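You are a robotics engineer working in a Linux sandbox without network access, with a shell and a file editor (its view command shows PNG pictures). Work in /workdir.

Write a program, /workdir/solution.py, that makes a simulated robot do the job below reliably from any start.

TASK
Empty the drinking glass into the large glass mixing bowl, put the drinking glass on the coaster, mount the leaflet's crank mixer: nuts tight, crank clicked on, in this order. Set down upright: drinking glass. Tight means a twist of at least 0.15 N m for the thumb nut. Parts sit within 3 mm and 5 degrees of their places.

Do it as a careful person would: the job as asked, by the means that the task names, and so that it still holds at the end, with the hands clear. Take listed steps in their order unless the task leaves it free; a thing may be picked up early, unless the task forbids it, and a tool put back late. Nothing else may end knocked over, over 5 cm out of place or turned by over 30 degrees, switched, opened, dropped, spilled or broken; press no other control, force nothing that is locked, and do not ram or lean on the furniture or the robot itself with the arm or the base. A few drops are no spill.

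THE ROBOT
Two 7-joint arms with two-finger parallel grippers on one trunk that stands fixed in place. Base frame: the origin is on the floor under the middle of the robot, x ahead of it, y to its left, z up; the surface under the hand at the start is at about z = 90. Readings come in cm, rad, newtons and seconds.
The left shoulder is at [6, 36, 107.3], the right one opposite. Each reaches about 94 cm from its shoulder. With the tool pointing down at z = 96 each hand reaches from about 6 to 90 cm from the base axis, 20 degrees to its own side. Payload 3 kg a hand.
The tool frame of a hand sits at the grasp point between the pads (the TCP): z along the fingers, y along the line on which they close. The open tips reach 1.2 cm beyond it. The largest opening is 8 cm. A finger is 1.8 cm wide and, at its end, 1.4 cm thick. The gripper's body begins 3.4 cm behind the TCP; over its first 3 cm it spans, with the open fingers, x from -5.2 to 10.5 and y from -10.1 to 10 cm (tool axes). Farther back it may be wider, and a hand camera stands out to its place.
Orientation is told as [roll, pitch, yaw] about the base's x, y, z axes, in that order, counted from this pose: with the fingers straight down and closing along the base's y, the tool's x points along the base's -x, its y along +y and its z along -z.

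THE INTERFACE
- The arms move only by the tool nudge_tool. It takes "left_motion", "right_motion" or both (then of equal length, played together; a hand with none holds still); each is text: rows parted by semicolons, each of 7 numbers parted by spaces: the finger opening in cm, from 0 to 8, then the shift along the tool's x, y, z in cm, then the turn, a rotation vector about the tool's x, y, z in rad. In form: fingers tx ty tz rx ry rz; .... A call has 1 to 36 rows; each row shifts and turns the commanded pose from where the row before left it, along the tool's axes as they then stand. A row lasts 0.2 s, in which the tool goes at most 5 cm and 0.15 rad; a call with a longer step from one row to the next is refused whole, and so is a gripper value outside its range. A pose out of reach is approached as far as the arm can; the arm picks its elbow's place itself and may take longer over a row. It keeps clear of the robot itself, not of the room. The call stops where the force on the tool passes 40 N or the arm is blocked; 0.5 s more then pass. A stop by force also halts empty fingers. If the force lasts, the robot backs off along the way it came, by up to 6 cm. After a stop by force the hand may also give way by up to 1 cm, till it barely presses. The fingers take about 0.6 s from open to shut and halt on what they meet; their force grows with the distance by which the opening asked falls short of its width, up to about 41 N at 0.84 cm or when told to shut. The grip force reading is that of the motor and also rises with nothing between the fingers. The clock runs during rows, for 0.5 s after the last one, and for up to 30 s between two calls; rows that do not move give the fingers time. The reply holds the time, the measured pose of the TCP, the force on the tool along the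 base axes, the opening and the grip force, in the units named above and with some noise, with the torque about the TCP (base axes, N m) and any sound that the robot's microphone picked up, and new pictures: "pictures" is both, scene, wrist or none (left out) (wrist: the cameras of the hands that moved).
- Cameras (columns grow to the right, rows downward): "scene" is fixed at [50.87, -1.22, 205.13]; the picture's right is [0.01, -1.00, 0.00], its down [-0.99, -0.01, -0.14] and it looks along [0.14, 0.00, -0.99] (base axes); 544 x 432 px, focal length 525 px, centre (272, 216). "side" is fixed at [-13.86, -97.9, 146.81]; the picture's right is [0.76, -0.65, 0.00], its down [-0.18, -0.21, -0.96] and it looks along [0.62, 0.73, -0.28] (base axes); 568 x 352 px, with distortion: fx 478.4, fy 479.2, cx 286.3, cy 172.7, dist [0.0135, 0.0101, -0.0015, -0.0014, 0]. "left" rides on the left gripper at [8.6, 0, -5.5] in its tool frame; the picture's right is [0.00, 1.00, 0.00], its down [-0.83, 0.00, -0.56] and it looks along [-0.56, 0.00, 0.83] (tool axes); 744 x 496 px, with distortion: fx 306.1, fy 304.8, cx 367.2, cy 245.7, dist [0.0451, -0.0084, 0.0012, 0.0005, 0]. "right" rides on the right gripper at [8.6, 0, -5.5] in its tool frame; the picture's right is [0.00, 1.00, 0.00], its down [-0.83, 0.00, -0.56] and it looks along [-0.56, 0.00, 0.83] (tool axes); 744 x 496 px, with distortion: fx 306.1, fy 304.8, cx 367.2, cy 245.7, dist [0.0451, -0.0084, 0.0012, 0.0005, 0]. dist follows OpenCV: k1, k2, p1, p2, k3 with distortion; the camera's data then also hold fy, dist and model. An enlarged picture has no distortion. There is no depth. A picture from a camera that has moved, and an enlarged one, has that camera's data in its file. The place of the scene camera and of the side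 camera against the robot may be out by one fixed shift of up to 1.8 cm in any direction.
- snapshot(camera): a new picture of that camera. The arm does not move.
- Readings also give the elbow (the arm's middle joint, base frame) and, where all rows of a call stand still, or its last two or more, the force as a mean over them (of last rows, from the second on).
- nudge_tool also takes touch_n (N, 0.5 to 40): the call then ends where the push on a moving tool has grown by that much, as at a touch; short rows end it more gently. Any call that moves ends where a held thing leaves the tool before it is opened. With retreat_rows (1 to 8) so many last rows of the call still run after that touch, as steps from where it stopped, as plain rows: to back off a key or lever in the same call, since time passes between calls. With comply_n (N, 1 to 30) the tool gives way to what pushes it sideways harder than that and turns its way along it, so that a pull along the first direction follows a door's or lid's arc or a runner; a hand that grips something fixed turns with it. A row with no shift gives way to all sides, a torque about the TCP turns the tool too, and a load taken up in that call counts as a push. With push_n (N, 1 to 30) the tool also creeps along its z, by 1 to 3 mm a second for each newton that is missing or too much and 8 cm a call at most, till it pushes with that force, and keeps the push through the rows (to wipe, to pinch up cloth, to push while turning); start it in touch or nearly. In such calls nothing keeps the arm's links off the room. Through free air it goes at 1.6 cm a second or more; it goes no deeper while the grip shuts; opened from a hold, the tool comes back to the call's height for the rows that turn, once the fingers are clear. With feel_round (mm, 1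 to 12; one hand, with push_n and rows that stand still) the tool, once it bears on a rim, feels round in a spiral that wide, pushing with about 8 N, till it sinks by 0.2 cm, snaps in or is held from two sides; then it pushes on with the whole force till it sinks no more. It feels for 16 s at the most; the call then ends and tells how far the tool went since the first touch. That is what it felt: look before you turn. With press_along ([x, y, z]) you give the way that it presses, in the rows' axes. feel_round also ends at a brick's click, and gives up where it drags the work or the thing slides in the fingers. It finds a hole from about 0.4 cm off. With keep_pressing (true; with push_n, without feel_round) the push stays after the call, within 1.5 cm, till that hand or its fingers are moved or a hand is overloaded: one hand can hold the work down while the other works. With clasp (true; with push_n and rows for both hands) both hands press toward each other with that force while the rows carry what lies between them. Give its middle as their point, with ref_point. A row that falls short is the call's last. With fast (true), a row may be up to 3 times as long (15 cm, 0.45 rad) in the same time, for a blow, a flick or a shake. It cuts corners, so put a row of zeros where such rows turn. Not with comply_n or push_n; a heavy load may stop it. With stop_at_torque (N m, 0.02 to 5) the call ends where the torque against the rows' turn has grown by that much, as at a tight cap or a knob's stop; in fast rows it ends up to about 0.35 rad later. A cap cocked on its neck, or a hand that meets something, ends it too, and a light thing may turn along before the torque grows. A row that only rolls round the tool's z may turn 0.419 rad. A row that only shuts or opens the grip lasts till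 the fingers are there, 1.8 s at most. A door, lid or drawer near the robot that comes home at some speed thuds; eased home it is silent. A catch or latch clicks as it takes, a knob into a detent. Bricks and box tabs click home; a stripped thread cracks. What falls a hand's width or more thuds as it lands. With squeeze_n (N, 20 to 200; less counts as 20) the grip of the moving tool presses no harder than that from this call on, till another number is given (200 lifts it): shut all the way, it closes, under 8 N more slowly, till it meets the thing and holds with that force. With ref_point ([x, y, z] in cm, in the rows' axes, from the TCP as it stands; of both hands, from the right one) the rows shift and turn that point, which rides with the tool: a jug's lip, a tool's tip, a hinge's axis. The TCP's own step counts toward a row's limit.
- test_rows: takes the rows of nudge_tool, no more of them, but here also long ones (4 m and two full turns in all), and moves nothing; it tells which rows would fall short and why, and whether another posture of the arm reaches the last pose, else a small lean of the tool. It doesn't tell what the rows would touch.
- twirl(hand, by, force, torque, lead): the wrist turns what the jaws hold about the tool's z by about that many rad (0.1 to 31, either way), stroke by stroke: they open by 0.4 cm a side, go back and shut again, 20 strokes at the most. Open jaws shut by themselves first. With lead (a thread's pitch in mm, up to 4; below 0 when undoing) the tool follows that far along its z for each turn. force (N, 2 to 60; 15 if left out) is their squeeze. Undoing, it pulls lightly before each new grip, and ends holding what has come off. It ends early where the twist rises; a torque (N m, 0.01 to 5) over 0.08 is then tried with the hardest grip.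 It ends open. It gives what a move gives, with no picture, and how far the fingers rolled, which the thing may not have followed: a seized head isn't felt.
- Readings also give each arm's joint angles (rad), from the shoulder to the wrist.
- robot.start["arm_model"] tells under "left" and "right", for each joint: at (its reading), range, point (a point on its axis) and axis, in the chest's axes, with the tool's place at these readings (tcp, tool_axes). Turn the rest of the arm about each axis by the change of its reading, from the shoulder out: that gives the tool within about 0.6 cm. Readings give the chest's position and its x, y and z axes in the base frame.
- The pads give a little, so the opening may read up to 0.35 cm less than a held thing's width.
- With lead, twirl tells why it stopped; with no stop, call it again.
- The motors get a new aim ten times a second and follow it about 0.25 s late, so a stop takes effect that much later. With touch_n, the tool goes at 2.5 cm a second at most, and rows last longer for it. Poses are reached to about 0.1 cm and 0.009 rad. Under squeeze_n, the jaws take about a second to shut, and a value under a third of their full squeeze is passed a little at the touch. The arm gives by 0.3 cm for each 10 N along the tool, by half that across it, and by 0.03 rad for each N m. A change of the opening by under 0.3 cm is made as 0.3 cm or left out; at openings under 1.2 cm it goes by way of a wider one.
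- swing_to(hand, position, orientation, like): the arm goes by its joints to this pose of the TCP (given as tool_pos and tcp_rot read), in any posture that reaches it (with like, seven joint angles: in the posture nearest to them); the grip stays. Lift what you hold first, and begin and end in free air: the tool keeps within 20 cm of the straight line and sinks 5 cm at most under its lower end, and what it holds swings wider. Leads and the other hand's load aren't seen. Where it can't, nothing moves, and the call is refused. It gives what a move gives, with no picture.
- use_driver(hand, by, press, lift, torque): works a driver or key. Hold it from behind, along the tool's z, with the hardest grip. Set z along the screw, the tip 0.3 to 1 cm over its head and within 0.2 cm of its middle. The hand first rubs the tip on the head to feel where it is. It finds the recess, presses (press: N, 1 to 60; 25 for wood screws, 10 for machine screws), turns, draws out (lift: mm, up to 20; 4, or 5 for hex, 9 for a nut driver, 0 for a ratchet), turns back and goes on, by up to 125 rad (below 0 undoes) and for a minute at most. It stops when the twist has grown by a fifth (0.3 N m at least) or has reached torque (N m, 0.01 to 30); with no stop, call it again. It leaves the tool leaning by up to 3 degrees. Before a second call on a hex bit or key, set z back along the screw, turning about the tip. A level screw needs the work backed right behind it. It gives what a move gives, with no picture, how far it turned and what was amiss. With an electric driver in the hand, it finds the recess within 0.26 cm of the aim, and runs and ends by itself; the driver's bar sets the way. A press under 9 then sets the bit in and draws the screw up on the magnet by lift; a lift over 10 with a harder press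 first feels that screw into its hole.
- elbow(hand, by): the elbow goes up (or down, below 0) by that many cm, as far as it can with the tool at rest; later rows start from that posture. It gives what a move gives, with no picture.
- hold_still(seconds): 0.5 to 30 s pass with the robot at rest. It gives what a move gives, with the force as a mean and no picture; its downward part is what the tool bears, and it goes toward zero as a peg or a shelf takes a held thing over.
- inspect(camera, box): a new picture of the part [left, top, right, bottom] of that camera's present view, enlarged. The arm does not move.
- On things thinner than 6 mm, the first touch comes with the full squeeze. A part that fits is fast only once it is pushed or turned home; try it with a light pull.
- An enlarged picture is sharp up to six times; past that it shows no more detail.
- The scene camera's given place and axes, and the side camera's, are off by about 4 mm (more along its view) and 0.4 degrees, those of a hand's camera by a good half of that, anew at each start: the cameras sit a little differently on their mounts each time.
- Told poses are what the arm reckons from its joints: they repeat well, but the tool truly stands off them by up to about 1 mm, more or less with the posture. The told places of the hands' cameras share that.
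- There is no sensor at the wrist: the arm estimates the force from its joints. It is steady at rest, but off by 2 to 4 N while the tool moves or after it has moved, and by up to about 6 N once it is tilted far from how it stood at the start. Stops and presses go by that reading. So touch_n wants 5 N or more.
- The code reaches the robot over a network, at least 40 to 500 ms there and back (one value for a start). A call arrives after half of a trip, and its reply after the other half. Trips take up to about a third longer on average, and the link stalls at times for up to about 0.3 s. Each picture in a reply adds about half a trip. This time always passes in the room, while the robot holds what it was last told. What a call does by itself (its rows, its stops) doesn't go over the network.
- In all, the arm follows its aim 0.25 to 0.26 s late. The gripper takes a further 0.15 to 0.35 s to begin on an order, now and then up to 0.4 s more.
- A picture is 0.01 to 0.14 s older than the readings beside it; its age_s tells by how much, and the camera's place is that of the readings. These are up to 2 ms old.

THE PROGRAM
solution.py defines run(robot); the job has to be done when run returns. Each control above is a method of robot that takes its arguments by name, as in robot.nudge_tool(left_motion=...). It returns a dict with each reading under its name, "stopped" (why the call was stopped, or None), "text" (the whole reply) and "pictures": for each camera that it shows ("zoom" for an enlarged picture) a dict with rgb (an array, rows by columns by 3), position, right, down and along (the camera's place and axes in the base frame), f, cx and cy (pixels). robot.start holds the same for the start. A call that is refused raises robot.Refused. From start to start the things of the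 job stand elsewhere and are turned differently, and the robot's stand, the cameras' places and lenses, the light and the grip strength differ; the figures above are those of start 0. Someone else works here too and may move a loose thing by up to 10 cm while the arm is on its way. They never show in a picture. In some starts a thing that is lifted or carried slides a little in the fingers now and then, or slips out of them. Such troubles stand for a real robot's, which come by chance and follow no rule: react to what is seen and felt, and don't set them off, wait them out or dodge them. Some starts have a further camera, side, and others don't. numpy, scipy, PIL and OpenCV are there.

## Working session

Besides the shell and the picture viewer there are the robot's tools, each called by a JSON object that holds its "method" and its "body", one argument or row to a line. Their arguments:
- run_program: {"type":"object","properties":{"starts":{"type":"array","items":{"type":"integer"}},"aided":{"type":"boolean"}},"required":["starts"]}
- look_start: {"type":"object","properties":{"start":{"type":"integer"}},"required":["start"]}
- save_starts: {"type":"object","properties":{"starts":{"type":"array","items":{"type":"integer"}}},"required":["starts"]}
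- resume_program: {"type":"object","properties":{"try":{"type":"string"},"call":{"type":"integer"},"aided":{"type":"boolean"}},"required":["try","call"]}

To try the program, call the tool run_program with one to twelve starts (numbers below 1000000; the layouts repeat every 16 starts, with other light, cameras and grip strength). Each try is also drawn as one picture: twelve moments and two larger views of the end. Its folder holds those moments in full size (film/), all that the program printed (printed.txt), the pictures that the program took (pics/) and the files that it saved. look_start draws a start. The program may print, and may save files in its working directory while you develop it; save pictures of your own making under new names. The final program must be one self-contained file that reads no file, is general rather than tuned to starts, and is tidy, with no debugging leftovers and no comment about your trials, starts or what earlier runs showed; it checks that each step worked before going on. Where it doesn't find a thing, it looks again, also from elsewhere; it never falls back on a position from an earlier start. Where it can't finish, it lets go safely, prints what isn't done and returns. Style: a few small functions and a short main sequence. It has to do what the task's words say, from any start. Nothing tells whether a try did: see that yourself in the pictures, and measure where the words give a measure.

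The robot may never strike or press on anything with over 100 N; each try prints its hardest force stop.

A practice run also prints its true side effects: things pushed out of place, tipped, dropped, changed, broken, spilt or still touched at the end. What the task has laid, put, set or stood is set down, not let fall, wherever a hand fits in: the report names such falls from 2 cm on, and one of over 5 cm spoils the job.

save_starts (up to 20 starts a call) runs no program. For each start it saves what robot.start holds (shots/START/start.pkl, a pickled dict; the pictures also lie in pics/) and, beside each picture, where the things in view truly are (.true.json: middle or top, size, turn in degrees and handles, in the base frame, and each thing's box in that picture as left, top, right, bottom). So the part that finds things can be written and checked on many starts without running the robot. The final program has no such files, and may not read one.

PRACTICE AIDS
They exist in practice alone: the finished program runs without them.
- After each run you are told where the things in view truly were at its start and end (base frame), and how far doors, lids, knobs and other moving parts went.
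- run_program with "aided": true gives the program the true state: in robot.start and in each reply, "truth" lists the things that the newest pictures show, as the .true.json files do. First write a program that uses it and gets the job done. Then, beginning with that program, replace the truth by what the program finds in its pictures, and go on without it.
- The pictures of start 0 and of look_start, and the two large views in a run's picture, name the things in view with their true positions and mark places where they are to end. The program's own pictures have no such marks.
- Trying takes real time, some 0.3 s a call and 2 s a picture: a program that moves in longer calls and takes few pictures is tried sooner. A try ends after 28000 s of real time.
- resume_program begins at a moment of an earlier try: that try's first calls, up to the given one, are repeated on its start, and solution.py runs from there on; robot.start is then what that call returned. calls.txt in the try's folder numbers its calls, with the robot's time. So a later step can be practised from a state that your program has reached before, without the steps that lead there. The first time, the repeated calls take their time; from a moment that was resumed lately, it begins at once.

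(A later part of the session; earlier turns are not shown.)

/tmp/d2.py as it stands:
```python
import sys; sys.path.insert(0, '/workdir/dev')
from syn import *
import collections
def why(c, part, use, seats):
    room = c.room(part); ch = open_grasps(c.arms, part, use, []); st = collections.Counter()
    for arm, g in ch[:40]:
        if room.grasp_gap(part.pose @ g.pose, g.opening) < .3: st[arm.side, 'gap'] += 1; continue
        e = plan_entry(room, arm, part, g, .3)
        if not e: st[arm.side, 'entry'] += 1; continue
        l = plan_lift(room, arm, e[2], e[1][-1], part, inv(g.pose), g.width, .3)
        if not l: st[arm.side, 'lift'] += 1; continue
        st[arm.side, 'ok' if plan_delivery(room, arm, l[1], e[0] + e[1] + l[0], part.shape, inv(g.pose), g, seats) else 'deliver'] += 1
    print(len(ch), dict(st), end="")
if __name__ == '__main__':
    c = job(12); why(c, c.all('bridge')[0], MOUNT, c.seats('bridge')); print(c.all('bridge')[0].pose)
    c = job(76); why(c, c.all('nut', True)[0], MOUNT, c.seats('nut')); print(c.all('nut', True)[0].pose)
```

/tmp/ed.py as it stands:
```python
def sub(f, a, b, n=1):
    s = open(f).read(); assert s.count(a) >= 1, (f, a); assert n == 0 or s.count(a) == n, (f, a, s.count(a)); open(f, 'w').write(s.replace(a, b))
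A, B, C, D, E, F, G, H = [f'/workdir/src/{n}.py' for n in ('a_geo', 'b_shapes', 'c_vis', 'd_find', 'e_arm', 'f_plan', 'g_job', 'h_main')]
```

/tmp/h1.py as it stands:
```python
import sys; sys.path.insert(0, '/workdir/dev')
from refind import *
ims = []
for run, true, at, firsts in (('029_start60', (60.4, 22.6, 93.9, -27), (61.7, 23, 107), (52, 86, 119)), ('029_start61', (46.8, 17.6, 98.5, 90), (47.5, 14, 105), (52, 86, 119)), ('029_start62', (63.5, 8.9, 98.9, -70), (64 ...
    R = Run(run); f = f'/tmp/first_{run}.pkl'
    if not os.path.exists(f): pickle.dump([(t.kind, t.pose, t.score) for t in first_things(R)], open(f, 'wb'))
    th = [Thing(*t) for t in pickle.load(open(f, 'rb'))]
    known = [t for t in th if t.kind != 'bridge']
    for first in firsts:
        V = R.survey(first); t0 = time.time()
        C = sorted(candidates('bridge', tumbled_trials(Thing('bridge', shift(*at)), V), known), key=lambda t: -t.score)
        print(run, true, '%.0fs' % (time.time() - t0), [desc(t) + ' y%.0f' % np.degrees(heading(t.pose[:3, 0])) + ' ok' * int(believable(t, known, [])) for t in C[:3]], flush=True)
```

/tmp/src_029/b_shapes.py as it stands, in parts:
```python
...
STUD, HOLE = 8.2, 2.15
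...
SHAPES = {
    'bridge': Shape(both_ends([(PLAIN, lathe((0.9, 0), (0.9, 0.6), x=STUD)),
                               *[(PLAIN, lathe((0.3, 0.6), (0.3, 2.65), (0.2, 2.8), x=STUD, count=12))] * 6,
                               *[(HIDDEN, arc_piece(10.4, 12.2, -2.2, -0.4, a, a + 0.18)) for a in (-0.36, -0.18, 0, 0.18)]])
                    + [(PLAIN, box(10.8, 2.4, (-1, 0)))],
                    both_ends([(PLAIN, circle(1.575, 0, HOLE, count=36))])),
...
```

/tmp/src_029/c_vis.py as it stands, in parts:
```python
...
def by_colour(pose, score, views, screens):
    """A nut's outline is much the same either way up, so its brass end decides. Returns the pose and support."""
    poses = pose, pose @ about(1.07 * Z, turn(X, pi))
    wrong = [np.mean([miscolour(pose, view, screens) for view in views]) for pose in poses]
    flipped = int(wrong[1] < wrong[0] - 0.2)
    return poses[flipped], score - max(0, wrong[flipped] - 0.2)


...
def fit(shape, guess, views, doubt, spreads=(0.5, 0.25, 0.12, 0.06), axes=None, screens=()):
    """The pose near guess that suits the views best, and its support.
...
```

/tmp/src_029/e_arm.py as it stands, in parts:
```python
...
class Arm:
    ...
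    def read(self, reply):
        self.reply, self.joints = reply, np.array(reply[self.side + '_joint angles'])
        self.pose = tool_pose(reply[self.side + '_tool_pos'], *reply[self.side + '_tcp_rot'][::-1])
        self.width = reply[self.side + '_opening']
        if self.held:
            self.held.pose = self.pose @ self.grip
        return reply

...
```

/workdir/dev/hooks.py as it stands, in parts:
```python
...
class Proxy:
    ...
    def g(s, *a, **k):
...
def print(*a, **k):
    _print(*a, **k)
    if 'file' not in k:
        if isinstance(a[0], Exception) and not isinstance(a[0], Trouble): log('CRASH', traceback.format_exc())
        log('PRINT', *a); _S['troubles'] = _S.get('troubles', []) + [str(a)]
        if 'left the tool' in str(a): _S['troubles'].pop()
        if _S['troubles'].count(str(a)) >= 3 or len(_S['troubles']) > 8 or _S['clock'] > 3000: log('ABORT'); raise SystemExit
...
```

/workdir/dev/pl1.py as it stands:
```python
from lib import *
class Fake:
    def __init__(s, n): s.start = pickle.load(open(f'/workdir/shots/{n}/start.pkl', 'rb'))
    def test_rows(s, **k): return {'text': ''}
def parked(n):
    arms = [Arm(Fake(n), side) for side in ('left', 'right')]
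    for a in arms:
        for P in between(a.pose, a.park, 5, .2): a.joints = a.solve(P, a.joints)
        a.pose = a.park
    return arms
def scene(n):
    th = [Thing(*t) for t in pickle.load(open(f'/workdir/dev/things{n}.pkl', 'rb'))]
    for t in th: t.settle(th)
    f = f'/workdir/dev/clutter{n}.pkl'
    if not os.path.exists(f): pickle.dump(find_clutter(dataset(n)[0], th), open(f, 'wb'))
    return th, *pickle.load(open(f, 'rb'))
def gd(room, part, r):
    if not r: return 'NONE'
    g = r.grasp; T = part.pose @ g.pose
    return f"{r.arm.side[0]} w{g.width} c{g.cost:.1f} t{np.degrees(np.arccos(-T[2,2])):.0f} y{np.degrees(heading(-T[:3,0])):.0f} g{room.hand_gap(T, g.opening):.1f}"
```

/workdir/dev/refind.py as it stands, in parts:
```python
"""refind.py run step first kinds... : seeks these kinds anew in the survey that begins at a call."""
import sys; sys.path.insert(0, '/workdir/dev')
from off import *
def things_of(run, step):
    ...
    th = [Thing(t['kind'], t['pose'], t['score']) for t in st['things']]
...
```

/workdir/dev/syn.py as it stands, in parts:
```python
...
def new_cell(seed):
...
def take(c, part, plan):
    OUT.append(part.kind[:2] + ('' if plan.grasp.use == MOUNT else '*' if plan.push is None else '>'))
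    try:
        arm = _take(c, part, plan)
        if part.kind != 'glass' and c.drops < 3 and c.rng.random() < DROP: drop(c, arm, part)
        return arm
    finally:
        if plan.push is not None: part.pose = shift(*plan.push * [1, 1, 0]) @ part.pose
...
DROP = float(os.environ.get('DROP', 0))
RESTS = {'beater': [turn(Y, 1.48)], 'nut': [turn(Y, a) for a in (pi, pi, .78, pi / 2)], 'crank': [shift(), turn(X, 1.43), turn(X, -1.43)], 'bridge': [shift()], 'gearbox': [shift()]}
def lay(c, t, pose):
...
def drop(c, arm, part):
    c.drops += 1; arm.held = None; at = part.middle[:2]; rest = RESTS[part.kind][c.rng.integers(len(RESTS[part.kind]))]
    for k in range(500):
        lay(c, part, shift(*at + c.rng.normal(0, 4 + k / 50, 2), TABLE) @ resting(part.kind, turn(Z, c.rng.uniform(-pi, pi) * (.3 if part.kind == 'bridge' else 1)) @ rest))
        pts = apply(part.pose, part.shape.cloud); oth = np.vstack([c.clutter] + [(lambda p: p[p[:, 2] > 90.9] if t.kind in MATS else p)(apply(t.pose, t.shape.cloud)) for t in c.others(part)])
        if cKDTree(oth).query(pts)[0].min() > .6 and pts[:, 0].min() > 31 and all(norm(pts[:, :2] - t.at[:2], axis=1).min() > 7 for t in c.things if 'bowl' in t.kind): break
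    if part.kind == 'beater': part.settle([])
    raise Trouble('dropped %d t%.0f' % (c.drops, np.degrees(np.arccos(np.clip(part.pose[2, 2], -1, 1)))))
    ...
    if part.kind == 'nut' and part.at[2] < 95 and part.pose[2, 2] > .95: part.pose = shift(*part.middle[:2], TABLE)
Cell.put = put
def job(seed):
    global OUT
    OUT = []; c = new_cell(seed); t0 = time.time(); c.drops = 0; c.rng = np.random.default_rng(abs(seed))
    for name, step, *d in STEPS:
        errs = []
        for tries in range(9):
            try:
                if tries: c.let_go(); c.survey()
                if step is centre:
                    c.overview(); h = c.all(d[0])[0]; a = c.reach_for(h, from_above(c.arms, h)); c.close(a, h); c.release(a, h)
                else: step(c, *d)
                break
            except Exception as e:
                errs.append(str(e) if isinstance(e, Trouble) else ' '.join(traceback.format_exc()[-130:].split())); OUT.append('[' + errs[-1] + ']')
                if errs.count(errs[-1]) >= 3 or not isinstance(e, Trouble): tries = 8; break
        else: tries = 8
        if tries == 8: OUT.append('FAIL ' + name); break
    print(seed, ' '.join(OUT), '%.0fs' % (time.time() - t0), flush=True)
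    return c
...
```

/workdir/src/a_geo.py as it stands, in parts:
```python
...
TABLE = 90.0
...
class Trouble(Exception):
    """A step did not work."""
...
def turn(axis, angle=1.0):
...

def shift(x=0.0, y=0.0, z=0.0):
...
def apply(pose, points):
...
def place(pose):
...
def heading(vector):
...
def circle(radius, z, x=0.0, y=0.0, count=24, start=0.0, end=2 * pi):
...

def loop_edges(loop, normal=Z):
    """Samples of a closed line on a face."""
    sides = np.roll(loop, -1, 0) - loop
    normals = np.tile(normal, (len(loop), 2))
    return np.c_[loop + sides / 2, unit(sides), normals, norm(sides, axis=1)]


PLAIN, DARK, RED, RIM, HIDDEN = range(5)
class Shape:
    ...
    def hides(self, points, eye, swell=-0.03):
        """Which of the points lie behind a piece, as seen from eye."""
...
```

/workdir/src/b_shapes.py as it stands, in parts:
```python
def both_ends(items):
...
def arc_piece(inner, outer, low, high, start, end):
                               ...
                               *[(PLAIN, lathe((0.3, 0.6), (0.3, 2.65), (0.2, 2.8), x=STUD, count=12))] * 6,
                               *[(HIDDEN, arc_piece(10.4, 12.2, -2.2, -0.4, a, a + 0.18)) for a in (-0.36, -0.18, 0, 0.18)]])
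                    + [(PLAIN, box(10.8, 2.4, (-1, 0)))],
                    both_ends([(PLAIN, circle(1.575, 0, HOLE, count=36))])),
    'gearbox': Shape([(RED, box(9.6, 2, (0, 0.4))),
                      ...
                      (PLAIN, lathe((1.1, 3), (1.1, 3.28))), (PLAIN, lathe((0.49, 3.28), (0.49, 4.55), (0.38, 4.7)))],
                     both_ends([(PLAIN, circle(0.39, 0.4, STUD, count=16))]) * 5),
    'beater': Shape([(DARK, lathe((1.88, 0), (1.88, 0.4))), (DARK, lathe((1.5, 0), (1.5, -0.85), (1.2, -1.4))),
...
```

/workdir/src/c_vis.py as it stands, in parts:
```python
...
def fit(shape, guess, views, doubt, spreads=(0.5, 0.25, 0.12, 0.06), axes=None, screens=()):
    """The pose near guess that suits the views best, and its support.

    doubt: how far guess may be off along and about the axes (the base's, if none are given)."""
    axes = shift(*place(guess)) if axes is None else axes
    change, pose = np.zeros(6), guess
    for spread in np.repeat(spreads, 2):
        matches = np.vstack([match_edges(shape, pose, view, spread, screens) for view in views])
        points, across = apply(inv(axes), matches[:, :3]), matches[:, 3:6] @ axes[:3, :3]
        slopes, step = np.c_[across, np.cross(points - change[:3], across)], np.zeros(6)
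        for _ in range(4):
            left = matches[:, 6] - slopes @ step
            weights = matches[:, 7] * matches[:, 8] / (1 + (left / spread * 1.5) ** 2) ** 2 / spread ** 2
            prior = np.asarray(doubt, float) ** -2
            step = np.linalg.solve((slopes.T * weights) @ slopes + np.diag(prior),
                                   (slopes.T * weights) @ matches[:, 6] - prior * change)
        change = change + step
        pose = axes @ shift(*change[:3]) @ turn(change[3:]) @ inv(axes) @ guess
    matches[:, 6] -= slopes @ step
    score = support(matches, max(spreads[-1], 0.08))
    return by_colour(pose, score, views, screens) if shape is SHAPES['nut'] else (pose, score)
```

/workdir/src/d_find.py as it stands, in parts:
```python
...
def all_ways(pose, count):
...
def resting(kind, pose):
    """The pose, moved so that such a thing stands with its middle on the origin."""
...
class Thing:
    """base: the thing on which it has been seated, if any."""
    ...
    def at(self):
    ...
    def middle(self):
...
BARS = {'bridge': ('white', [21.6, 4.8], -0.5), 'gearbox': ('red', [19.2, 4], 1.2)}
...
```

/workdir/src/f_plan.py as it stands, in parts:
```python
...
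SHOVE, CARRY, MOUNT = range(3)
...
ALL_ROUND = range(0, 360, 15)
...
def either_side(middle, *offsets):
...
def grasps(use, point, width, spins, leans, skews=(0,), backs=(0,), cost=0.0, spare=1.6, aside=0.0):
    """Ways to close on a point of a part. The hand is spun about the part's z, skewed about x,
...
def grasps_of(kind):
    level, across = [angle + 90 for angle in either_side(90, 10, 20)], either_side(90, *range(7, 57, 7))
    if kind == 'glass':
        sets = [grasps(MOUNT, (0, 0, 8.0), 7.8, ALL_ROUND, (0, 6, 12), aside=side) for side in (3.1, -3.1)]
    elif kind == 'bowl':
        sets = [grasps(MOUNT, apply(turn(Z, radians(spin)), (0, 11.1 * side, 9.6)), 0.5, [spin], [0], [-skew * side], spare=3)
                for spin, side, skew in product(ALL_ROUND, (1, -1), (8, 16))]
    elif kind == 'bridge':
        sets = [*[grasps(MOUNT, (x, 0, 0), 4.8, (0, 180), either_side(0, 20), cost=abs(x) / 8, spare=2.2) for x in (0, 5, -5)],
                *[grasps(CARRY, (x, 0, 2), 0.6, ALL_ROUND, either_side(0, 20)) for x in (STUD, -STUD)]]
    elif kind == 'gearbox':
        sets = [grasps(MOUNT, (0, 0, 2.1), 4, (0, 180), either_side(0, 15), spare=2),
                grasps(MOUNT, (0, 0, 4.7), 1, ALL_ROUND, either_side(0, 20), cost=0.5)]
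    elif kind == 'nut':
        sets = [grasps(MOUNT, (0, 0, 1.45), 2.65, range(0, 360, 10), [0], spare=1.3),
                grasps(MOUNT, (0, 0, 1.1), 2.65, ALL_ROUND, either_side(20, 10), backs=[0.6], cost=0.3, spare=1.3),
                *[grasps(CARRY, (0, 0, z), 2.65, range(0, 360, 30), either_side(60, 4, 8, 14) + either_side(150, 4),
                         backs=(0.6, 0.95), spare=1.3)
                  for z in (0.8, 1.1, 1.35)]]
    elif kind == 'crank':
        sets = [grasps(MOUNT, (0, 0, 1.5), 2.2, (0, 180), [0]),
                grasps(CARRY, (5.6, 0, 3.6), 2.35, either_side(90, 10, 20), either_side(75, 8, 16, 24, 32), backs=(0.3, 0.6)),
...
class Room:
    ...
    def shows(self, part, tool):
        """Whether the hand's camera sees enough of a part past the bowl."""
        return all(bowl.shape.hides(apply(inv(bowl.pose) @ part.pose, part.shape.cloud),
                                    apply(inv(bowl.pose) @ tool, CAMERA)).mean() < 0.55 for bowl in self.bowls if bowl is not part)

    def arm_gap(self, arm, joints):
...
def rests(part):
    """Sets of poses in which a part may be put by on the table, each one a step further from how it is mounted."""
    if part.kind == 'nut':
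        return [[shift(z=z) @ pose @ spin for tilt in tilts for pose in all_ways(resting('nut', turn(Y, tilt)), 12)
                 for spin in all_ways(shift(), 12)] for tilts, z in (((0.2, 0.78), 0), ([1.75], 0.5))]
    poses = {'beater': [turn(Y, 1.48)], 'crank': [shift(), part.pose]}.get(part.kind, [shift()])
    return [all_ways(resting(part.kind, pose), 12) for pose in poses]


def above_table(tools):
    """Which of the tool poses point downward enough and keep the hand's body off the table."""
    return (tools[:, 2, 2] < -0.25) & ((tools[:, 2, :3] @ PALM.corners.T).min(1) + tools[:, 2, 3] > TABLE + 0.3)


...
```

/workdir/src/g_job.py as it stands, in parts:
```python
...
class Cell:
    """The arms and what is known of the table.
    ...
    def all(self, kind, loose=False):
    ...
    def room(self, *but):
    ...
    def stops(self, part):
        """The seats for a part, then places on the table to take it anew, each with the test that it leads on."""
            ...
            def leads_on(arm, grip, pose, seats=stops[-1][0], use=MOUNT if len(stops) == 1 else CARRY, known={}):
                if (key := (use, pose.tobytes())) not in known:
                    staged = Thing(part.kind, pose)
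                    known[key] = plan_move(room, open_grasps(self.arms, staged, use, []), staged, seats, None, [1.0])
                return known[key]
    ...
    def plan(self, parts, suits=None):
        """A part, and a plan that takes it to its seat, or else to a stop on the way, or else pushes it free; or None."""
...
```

View /workdir/pics/m.png

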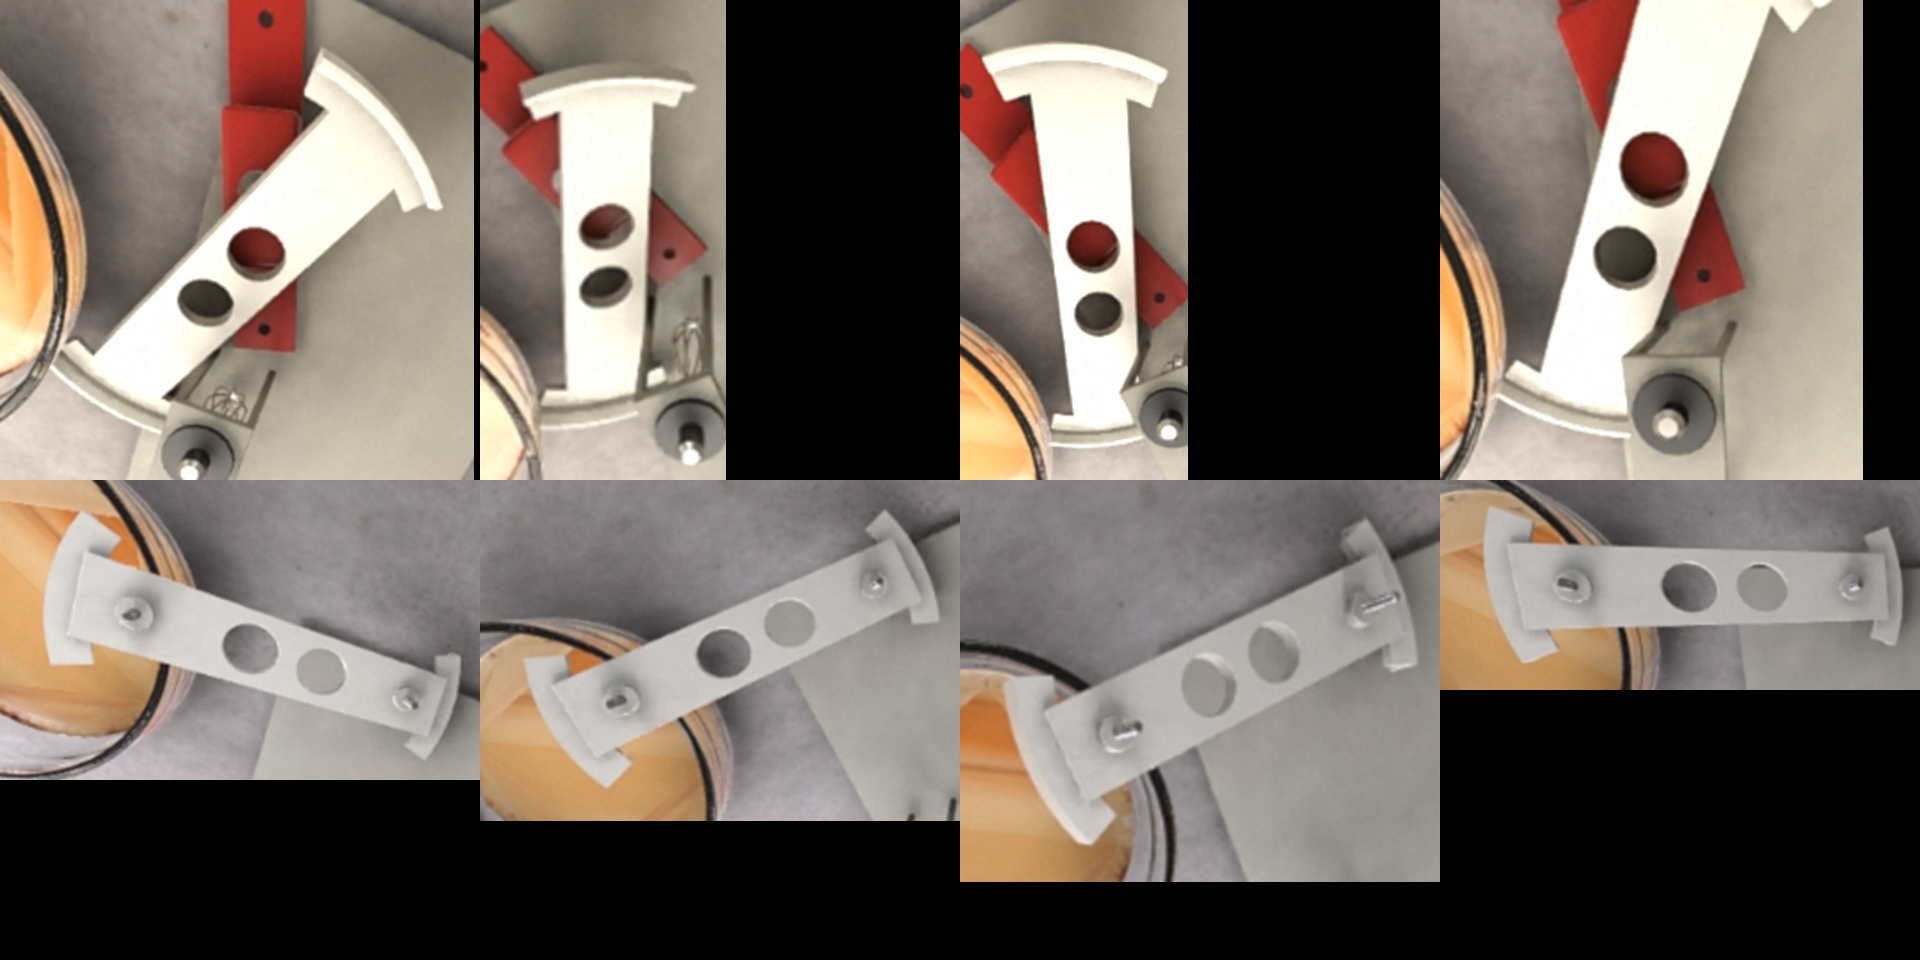

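```bash
cd /workdir; export OMP_NUM_THREADS=1; python - <<'E'
exec(open('/tmp/ed.py').read())
sub(A, '''def loop_edges(loop, normal=Z):
    """Samples of a closed line on a face."""
    sides = np.roll(loop, -1, 0) - loop
    normals = np.tile(normal, (len(loop), 2))
''', '''def loop_edges(loop):
    """Samples of a closed line on a face, which looks up if the line runs anticlockwise."""
    sides = np.roll(loop, -1, 0) - loop
    normals = np.tile(Z * np.sign(np.cross(*sides[:2])[2]), (len(loop), 2))
''')
sub(B, "both_ends([(PLAIN, circle(1.575, 0, HOLE, count=36))])),", "both_ends([(PLAIN, circle(1.575, 0, HOLE, count=36)), *[(PLAIN, circle(1.575, -1, HOLE, count=36)[::-1])] * 3])),")
sub(B, "both_ends([(PLAIN, circle(0.39, 0.4, STUD, count=16))]) * 5),", "both_ends([(PLAIN, circle(0.39, 0.4, STUD, count=16)), (PLAIN, circle(0.39, 0, STUD, count=16)[::-1])]) * 5),")
sub(C, """    return by_colour(pose, score, views, screens) if shape is SHAPES['nut'] else (pose, score)
""", """    if shape is SHAPES['nut']:
        return by_colour(pose, score, views, screens)
    # Upside down, the bridge hides its studs and is all too easy to fit.
    return pose, score - 0.17 * (shape is SHAPES['bridge'] and pose[2, 2] < 0)
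""")
sub(F, '''        """Whether the hand's camera sees enough of a part past the bowl."""
        return all(bowl.shape.hides(apply(inv(bowl.pose) @ part.pose, part.shape.cloud),
                                    apply(inv(bowl.pose) @ tool, CAMERA)).mean() < 0.55 for bowl in self.bowls if bowl is not part)
''', '''        """Whether the hand's camera sees enough of a part on the table past the bowl."""
        return part.middle[2] > TABLE + 4 or all(
            bowl.shape.hides(apply(inv(bowl.pose) @ part.pose, part.shape.cloud), apply(inv(bowl.pose) @ tool, CAMERA)).mean() < 0.55
            for bowl in self.bowls)
''')
sub(F, """                *[grasps(CARRY, (x, 0, 2), 0.6, ALL_ROUND, either_side(0, 20)) for x in (STUD, -STUD)]]
""", """                *[grasps(CARRY, (x, 0, 2), 0.6, ALL_ROUND, either_side(0, 20)) for x in (STUD, -STUD)],
                *[grasps(CARRY, (x, 0, -0.5), 4.8, (0, 180), either_side(180, 20), either_side(0, 12, 24), spare=2.2)
                  for x in (0, 5, -5)],
                *[grasps(CARRY, apply(turn(Z, radians(angle)), (11.3, 0, -0.8)), 1.8, (angle + 90, angle - 90),
                         either_side(105, 10, 20), backs=[0.3], cost=0.5) for angle in (17, -17, 163, -163)]]
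""")
sub(F, """                grasps(MOUNT, (0, 0, 4.7), 1, ALL_ROUND, either_side(0, 20), cost=0.5)]
""", """                grasps(MOUNT, (0, 0, 4.7), 1, ALL_ROUND, either_side(0, 20), cost=0.5),
                grasps(CARRY, (0, 0, 4.5), 1, either_side(90, 15), either_side(55, 10), backs=[0.6], cost=0.5),
                *[grasps(CARRY, (x, 0, 0.6), 4, (0, 180), either_side(180, 20), spare=2) for x in (0, 3, -3)],
                *[grasps(CARRY, (x, 0, 1.5), 3, (90, -90), either_side(90, 20), [90], spare=2) for x in (2.6, -2.6)]]
""")
sub(F, '''    """Sets of poses in which a part may be put by on the table, each one a step further from how it is mounted."""
''', '''    """Sets of poses in which a part may be put by on the table, each one a step further from how it is mounted.

    From a pose that is tilted, it topples the way that it leans."""
    if part.kind in BARS and part.pose[2, 2] < 0.5:
        rolls = [(0.4, 0.7), (2.5, 2.9)] if part.kind == 'bridge' else [(0,), (pi / 2, 2.8)]
        return [[pose for roll in group for side in (1, -1) for pose in all_ways(resting(part.kind, turn(X, roll * side)), 12)]
                for group in rolls]
''')
sub(G, """                if (key := (use, pose.tobytes())) not in known:
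""", """                if part.kind in BARS and use == MOUNT and pose[2, 2] < 0.99:
                    return True
                if (key := (use, pose.tobytes())) not in known:
""")
sub('/workdir/dev/syn.py', "'bridge': [shift()], 'gearbox': [shift()]}", "'bridge': [turn(X, 2.5), turn(X, -2.5)], 'gearbox': [turn(X, pi / 2), turn(X, -pi / 2), turn(Y, pi + .42)]}")
sub('/workdir/dev/syn.py', "if part.kind != 'glass' and c.drops < 3 and", "if part.kind in os.environ.get('KINDS', 'beater nut crank bridge gearbox') and c.drops < 3 and part.kind not in c.dropped and")
sub('/workdir/dev/syn.py', "c.drops = 0;", "c.drops = 0; c.dropped = [];")
sub('/workdir/dev/syn.py', "    c.drops += 1;", "    c.dropped.append(part.kind); c.drops += 1;")
sub('/workdir/dev/syn.py', "Cell.put = put", """    if part.kind in BARS and part.at[2] < 99 and part.pose[2, 2] < .99:
        roll = np.arctan2(part.pose[2, 1], part.pose[2, 2]); OUT.append('r%.0f' % np.degrees(roll)); roll = 0 if abs(roll) < 1 else np.sign(roll) * (2.5 if part.kind == 'bridge' else pi / 2)
        part.pose = shift(*part.middle[:2], TABLE) @ resting(part.kind, turn(Z, heading(part.pose[:3, 0])) @ turn(X, roll)); raise Trouble('toppled')
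Cell.put = put""")
E
python - <<'E'
import sys; sys.path.insert(0, '/workdir/dev')
from lib import *
import collections
for k in ('bridge', 'gearbox'): print(k, collections.Counter((g.use, g.width) for g in grasps_of(k)))
print(SHAPES['leaflet'].edges[-1, 6:9], SHAPES['bridge'].edges[-1, 6:9], SHAPES['nut'].edges[-1, 6:9])
E
python /tmp/h1.py 0 2>&1 | head -7 & python /tmp/h1.py 1 2>&1 | head -3; wait
```

```text
bridge Counter({(1, 4.8): 152, (2, 4.8): 18, (1, 0.6): 4})
gearbox Counter({(2, 1): 72, (1, 4): 36, (1, 3): 20, (1, 1): 8, (2, 4): 6})
[0. 0. 1.] [-0. -0. -1.] [0. 0. 1.]
029_start61 (46.8, 17.6, 98.5, 90) 43s ['bridge:0.57@[46.8 17.4 98.1] t27 y89 ok', 'bridge:0.57@[46.8 17.4 98.1] t27 y89 ok', 'bridge:0.57@[46.8 17.4 98.1] t27 y89 ok']
029_start61 (46.8, 17.6, 98.5, 90) 43s ['bridge:0.60@[46.8 17.4 98.2] t27 y89 ok', 'bridge:0.60@[46.8 17.4 98.2] t27 y89 ok', 'bridge:0.60@[46.8 17.4 98.2] t27 y89 ok']
029_start61 (46.8, 17.6, 98.5, 90) 34s ['bridge:0.58@[46.8 17.5 98.4] t26 y90 ok', 'bridge:0.58@[46.8 17.5 98.4] t26 y90 ok', 'bridge:0.58@[46.8 17.5 98.4] t26 y90 ok']
029_start60 (60.4, 22.6, 93.9, -27) 42s ['bridge:0.58@[60.6 22.5 94.1] t159 y153 ok', 'bridge:0.58@[60.6 22.5 94.1] t159 y153 ok', 'bridge:0.58@[60.6 22.5 94.1] t159 y153 ok']
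029_start60 (60.4, 22.6, 93.9, -27) 38s ['bridge:0.55@[60.5 22.5 94.1] t159 y153 ok', 'bridge:0.55@[60.5 22.5 94.1] t159 y153 ok', 'bridge:0.55@[60.5 22.5 94.1] t159 y153 ok']
029_start60 (60.4, 22.6, 93.9, -27) 32s ['bridge:0.61@[60.6 22.5 94.1] t159 y153 ok', 'bridge:0.56@[60.5 22.5 94.2] t159 y153 ok', 'bridge:0.56@[60.5 22.5 94.2] t159 y153 ok']
029_start62 (63.5, 8.9, 98.9, -70) 35s ['bridge:0.66@[63.5  9.1 98.5] t24 y110 ok', 'bridge:0.60@[63.5  9.2 98.5] t24 y110 ok', 'bridge:0.57@[63.6  9.2 98.3] t23 y110 ok']
029_start62 (63.5, 8.9, 98.9, -70) 27s ['bridge:0.65@[63.5  9.1 98.4] t24 y109 ok', 'bridge:0.65@[63.5  9.1 98.5] t24 y110 ok', 'bridge:0.62@[63.5  9.1 98.3] t23 y109 ok']
029_start62 (63.5, 8.9, 98.9, -70) 35s ['bridge:0.63@[63.5  9.1 98.3] t25 y110 ok', 'bridge:0.63@[63.5  9.  98.4] t22 y109 ok', 'bridge:0.63@[63.5  9.1 98.4] t25 y110 ok']
```

```bash
cd /workdir; export OMP_NUM_THREADS=1 DROP=1 KINDS="bridge gearbox"; (timeout 500 python dev/syn.py "range(-16,-10)" 2>&1 | cut -c1-260) > /tmp/s1.txt &
timeout 500 python dev/syn.py "range(-8,-2)" 2>&1 | cut -c1-260 | head -8; wait; head -8 /tmp/s1.txt
```

```text
-8 gl br [dropped 1 t143] [no hand can get at the bridge] [no hand can get at the bridge] [no hand can get at the bridge] FAIL set the bridge on the bowl 44s
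-7 gl br [dropped 1 t143] [no hand can get at the bridge] [no hand can get at the bridge] [no hand can get at the bridge] FAIL set the bridge on the bowl 103s
-6 gl br [dropped 1 t143] [no hand can get at the bridge] [no hand can get at the bridge] [no hand can get at the bridge] FAIL set the bridge on the bowl 104s
-5 gl br [dropped 1 t143] [no hand can get at the bridge] [no hand can get at the bridge] [no hand can get at the bridge] FAIL set the bridge on the bowl 18s
-4 gl br [dropped 1 t143] [no hand can get at the bridge] [no hand can get at the bridge] [no hand can get at the bridge] FAIL set the bridge on the bowl 72s
-3 gl br [dropped 1 t143] [the bowl had to be slid away from the bridge] [no hand can get at the bridge] [no hand can get at the bridge] [no hand can get at the bridge] FAIL set the bridge on the bowl 134s
-16 gl br [dropped 1 t143] [no hand can get at the bridge] [no hand can get at the bridge] [no hand can get at the bridge] FAIL set the bridge on the bowl 88s
-15 gl br [dropped 1 t143] [no hand can get at the bridge] [no hand can get at the bridge] [no hand can get at the bridge] FAIL set the bridge on the bowl 30s
-14 gl br [dropped 1 t143] [no hand can get at the bridge] [no hand can get at the bridge] [no hand can get at the bridge] FAIL set the bridge on the bowl 59s
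-13 gl br [dropped 1 t143] [no hand can get at the bridge] [no hand can get at the bridge] [no hand can get at the bridge] FAIL set the bridge on the bowl 65s
-12 gl br [dropped 1 t143] [no hand can get at the bridge] [no hand can get at the bridge] [no hand can get at the bridge] FAIL set the bridge on the bowl 123s
-11 gl br [dropped 1 t143] [no hand can get at the bridge] [no hand can get at the bridge] [no hand can get at the bridge] FAIL set the bridge on the bowl 94s
```

```bash
cd /workdir; export OMP_NUM_THREADS=1; python - <<'E'
exec(open('/tmp/ed.py').read())
sub(B, """                               *[(HIDDEN, arc_piece(10.4, 12.2, -2.2, -0.4, a, a + 0.18)) for a in (-0.36, -0.18, 0, 0.18)]])
""", """                               *[(HIDDEN, arc_piece(inner, 12.2, low, high, start, start + 0.24))
                                 for inner, low, high in ((10.4, -1, -0.4), (11.65, -2.2, -1)) for start in (-0.36, -0.12, 0.12)]])
""")
sub(F, """                *[grasps(CARRY, apply(turn(Z, radians(angle)), (11.3, 0, -0.8)), 1.8, (angle + 90, angle - 90),
                         either_side(105, 10, 20), backs=[0.3], cost=0.5) for angle in (17, -17, 163, -163)]]
""", """                *[grasps(CARRY, apply(turn(Z, radians(angle)), (11.9, 0, z)), 0.6, (angle + 90, angle - 90), either_side(lean))
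                  for angle in either_side(90, 75) if angle % 90 for lean, z in ((90, -2.15), (100, -2.35), (110, -2.5))]]
""".replace("for angle in either_side(90, 75) if angle % 90 for", "for angle in (15, -15, 165, -165) for"))
sub(F, "grasps(CARRY, (x, 0, 2), 0.6,", "grasps(CARRY, (x, 0, 2.1), 0.6,")
E
cat > /tmp/d11.py <<'E'
import sys; sys.path.insert(0, '/workdir/dev')
from d2 import *
import collections
kind, roll = sys.argv[1], float(sys.argv[2])
print(collections.Counter((g.use, g.width, round(np.degrees(np.arccos(-g.pose[2,2])) / 10) * 10) for g in grasps_of(kind)))
c = new_cell(-8); b = c.all(kind)[0]
if kind == 'gearbox': br = c.all('bridge')[0]; br.base = c.all('bowl')[0]; br.pose = br.base.pose @ turn(Z, pi / 2) @ shift(z=11.35)
for at, yaw in (((42, 18), 0), ((42, 18), 1.57), ((55, 33), 0), ((55, 33), 1.57), ((55, 33), .8)):
    b.pose = shift(*at, TABLE + .8 * (at[0] > 50)) @ resting(kind, turn(Z, yaw) @ turn(X, roll)); st = c.stops(b); print(at, yaw, end=' ')
    for level in (1, 2): t0 = time.time(); why(c, b, CARRY, st[level][0]); print(' %.0fs' % (time.time() - t0), end=' | ')
    t0 = time.time(); r = c.plan([b]); print(r and gd(c.room(b), b, r[1]), '%.0fs' % (time.time() - t0), flush=True)
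E
cd /tmp; python d11.py bridge 2.5 > /tmp/s1.txt 2>&1 & python d11.py gearbox 1.5708 2>&1 | cut -c1-330; wait; cut -c1-330 /tmp/s1.txt
```

```text
Counter({(2, 1, 20): 48, (2, 1, 0): 24, (1, 4, 160): 24, (1, 3, 90): 20, (1, 4, 180): 12, (2, 4, 10): 4, (1, 1, 60): 4, (2, 4, 0): 2, (1, 1, 40): 2, (1, 1, 50): 2})
(42, 18) 0 28 {('left', 'deliver'): 12, ('right', 'deliver'): 12, ('left', 'ok'): 2, ('right', 'ok'): 1, ('right', 'entry'): 1} 1s | 28 {('left', 'ok'): 14, ('right', 'ok'): 13, ('right', 'entry'): 1} 2s | l w1 c0.5 t25 y90 g1.5 0s
(42, 18) 1.57 28 {('left', 'deliver'): 12, ('right', 'deliver'): 12, ('left', 'ok'): 2, ('right', 'ok'): 2} 1s | 28 {('left', 'ok'): 14, ('right', 'ok'): 14} 2s | l w1 c0.5 t25 y180 g1.5 0s
(55, 33) 0 20 {('left', 'deliver'): 12, ('left', 'ok'): 2, ('right', 'deliver'): 3, ('right', 'entry'): 1, ('right', 'ok'): 2} 1s | 20 {('left', 'ok'): 14, ('right', 'ok'): 5, ('right', 'entry'): 1} 2s | l w1 c0.5 t25 y90 g1.3 0s
(55, 33) 1.57 16 {('left', 'deliver'): 10, ('left', 'gap'): 2, ('right', 'deliver'): 2, ('left', 'ok'): 2} 1s | 16 {('left', 'ok'): 12, ('left', 'gap'): 2, ('right', 'ok'): 2} 1s | l w1 c0.5 t25 y180 g1.5 0s
(55, 33) 0.8 20 {('left', 'deliver'): 12, ('right', 'deliver'): 5, ('left', 'gap'): 2, ('right', 'gap'): 1} 1s | 20 {('left', 'ok'): 12, ('right', 'ok'): 5, ('left', 'gap'): 2, ('right', 'gap'): 1} 1s | l w3 c0.0 t0 y-134 g1.1 1s
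Counter({(1, 4.8, 160): 84, (1, 0.6, 0): 48, (1, 4.8, 150): 32, (1, 0.6, 20): 30, (1, 4.8, 170): 24, (2, 4.8, 20): 12, (1, 4.8, 180): 12, (1, 0.6, 90): 8, (1, 0.6, 100): 8, (2, 4.8, 0): 6, (1, 0.6, 110): 4})
(42, 18) 0 136 {('left', 'lift'): 9, ('right', 'lift'): 5, ('left', 'gap'): 21, ('right', 'gap'): 3, ('left', 'entry'): 2} 7s | 136 {('left', 'lift'): 9, ('right', 'lift'): 5, ('left', 'gap'): 21, ('right', 'gap'): 3, ('left', 'entry'): 2} 6s | None 30s
(42, 18) 1.57 135 {('left', 'deliver'): 16, ('left', 'gap'): 14, ('right', 'deliver'): 6, ('left', 'ok'): 1, ('right', 'gap'): 3} 1s | 135 {('left', 'ok'): 17, ('left', 'gap'): 14, ('right', 'ok'): 6, ('right', 'gap'): 3} 2s | l w0.6 c0.0 t45 y176 g0.9 0s
(55, 33) 0 92 {('left', 'deliver'): 15, ('left', 'ok'): 1, ('left', 'gap'): 18, ('right', 'deliver'): 2, ('left', 'entry'): 2, ('right', 'ok'): 1, ('right', 'gap'): 1} 1s | 92 {('left', 'ok'): 16, ('left', 'gap'): 18, ('right', 'ok'): 3, ('left', 'entry'): 2, ('right', 'gap'): 1} 5s | l w0.6 c0.0 t35 y96 g0.7 1s
(55, 33) 1.57 116 {('left', 'gap'): 16, ('left', 'lift'): 24} 7s | 116 {('left', 'gap'): 16, ('left', 'lift'): 24} 9s | None 20s
(55, 33) 0.8 98 {('left', 'deliver'): 16, ('left', 'ok'): 2, ('left', 'entry'): 5, ('left', 'gap'): 16, ('right', 'deliver'): 1} 3s | 98 {('left', 'ok'): 17, ('left', 'entry'): 5, ('left', 'gap'): 16, ('left', 'deliver'): 1, ('right', 'ok'): 1} 4s | l w0.6 c0.0 t35 y142 g0.7 2s
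```

```bash
cd /workdir; export OMP_NUM_THREADS=1 DROP=1 KINDS="bridge gearbox"; (timeout 400 python dev/syn.py "range(-16,-8)" 2>&1 | cut -c1-260) > /tmp/s1.txt &
timeout 400 python dev/syn.py "range(-8,0)" 2>&1 | cut -c1-260 | head -8; wait; head -8 /tmp/s1.txt
```

```text
-8 gl br [dropped 1 t143] br* r40 [toppled] br be be ge [dropped 2 t156] [the bowl had to be slid away from the gearbox] [no hand can get at the gearbox] [no hand can get at the gearbox] [no hand can get at the gearbox] FAIL put the gearbox on 148s
-7 gl br [dropped 1 t143] br* r-40 [toppled] [the bowl had to be slid away from the bridge] br be be* be ge [dropped 2 t156] [no hand can get at the gearbox] [no hand can get at the gearbox] [no hand can get at the gearbox] FAIL put the gearbox on 225s
-6 gl br [dropped 1 t143] br* r-40 [toppled] br be* be [the bowl had to be slid away from the beater] be* be ge [dropped 2 t90] ge* r-90 [toppled] ge* ge nu nu cr* cr 19s
-16 gl br [dropped 1 t143] br* r-40 [toppled] br be* be be* be ge [dropped 2 t90] ge* ge nu nu cr* cr 25s
-15 gl br [dropped 1 t143] br* r-40 [toppled] br be* be be* be ge [dropped 2 t156] [no hand can get at the gearbox] [no hand can get at the gearbox] [no hand can get at the gearbox] FAIL put the gearbox on 7s
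-14 gl br [dropped 1 t143] br* r-40 [toppled] br be be* be ge [dropped 2 t90] ge* ge nu nu cr* cr 7s
-13 gl br [dropped 1 t143] br* r-40 [toppled] [no hand can get at the bridge] [no hand can get at the bridge] [no hand can get at the bridge] FAIL set the bridge on the bowl 121s
-12 gl br [dropped 1 t143] br* r-40 [toppled] br be be ge [dropped 2 t156] [no hand can get at the gearbox] [no hand can get at the gearbox] [no hand can get at the gearbox] FAIL put the gearbox on 113s
-11 gl br [dropped 1 t143] br* r-40 [toppled] br be be* be ge [dropped 2 t90] ge* r-90 [toppled] ge* ge nu nu cr* cr* cr 18s
-10 gl br [dropped 1 t143] br* r40 [toppled] br be be* be ge [dropped 2 t90] ge* ge nu nu cr* cr 6s
-9 gl br [dropped 1 t143] br* r-143 [toppled] br* r-40 [toppled] br be [the bowl had to be slid away from the beater] be* be ge [dropped 2 t90] ge* r90 [toppled] ge* ge nu nu cr 12s
```

```bash
cd /workdir; export OMP_NUM_THREADS=1 DROP=1 KINDS="bridge gearbox"; python - <<'E'
exec(open('/tmp/ed.py').read())
sub(G, """                if part.kind in BARS and use == MOUNT and pose[2, 2] < 0.99:
                    return True
""", "")
sub(G, "staged = Thing(part.kind, pose)", "staged = Thing(part.kind, toppled(part.kind, pose))")
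sub(F, "def above_table(", '''def toppled(kind, pose):
    """The pose into which a long part falls when it is let go on its edge."""
    if kind not in BARS:
        return pose
    roll = np.arctan2(pose[2, 1], pose[2, 2])
    rest = np.sign(roll) * (abs(roll) > 1) * (2.5 if kind == 'bridge' else pi / 2)
    return shift(*place(pose)[:2], TABLE) @ resting(kind, turn(Z, heading(pose[:3, 0])) @ turn(X, rest))


def above_table(''')
E
(timeout 400 python dev/syn.py "[-13,-15,-12,-9]" 2>&1 | cut -c1-260) > /tmp/s1.txt &
timeout 400 python dev/syn.py "[-8,-7,-5,-4,-3]" 2>&1 | cut -c1-260 | head -8; wait; head -8 /tmp/s1.txt
```

```text
-8 gl br [dropped 1 t143] br* r40 [toppled] br be be ge [dropped 2 t156] ge* r-160 [toppled] ge* ge nu nu cr* cr 18s
-7 gl br [dropped 1 t143] br* r-40 [toppled] br be be* be ge [dropped 2 t156] ge* r-160 [toppled] ge* ge nu nu cr 14s
-5 gl br [dropped 1 t143] br* r40 [toppled] br be be* be ge [dropped 2 t156] ge* r160 [toppled] ge* ge nu nu cr* cr* cr 8s
-4 gl br [dropped 1 t143] br* r-40 [toppled] br be be ge [dropped 2 t90] ge* r-90 [toppled] ge* ge nu nu cr* cr 8s
-3 gl br [dropped 1 t143] br* r40 [toppled] br be be* be ge [dropped 2 t90] ge* ge nu nu cr 15s
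-13 gl br [dropped 1 t143] br* r-40 [toppled] br be* be be* be ge [dropped 2 t156] ge* r-160 [toppled] ge* ge nu nu cr* cr 31s
-15 gl br [dropped 1 t143] br* r-40 [toppled] br be* be be* be ge [dropped 2 t156] [no hand can get at the gearbox] [no hand can get at the gearbox] [no hand can get at the gearbox] FAIL put the gearbox on 7s
-12 gl br [dropped 1 t143] br* r-40 [toppled] br be be ge [dropped 2 t156] ge* r-160 [toppled] ge* ge nu nu cr* cr 6s
-9 gl br [dropped 1 t143] br* r-143 [toppled] br* r-40 [toppled] br be [the bowl had to be slid away from the beater] be* be ge [dropped 2 t90] ge* r90 [toppled] ge* ge nu nu cr 13s
```

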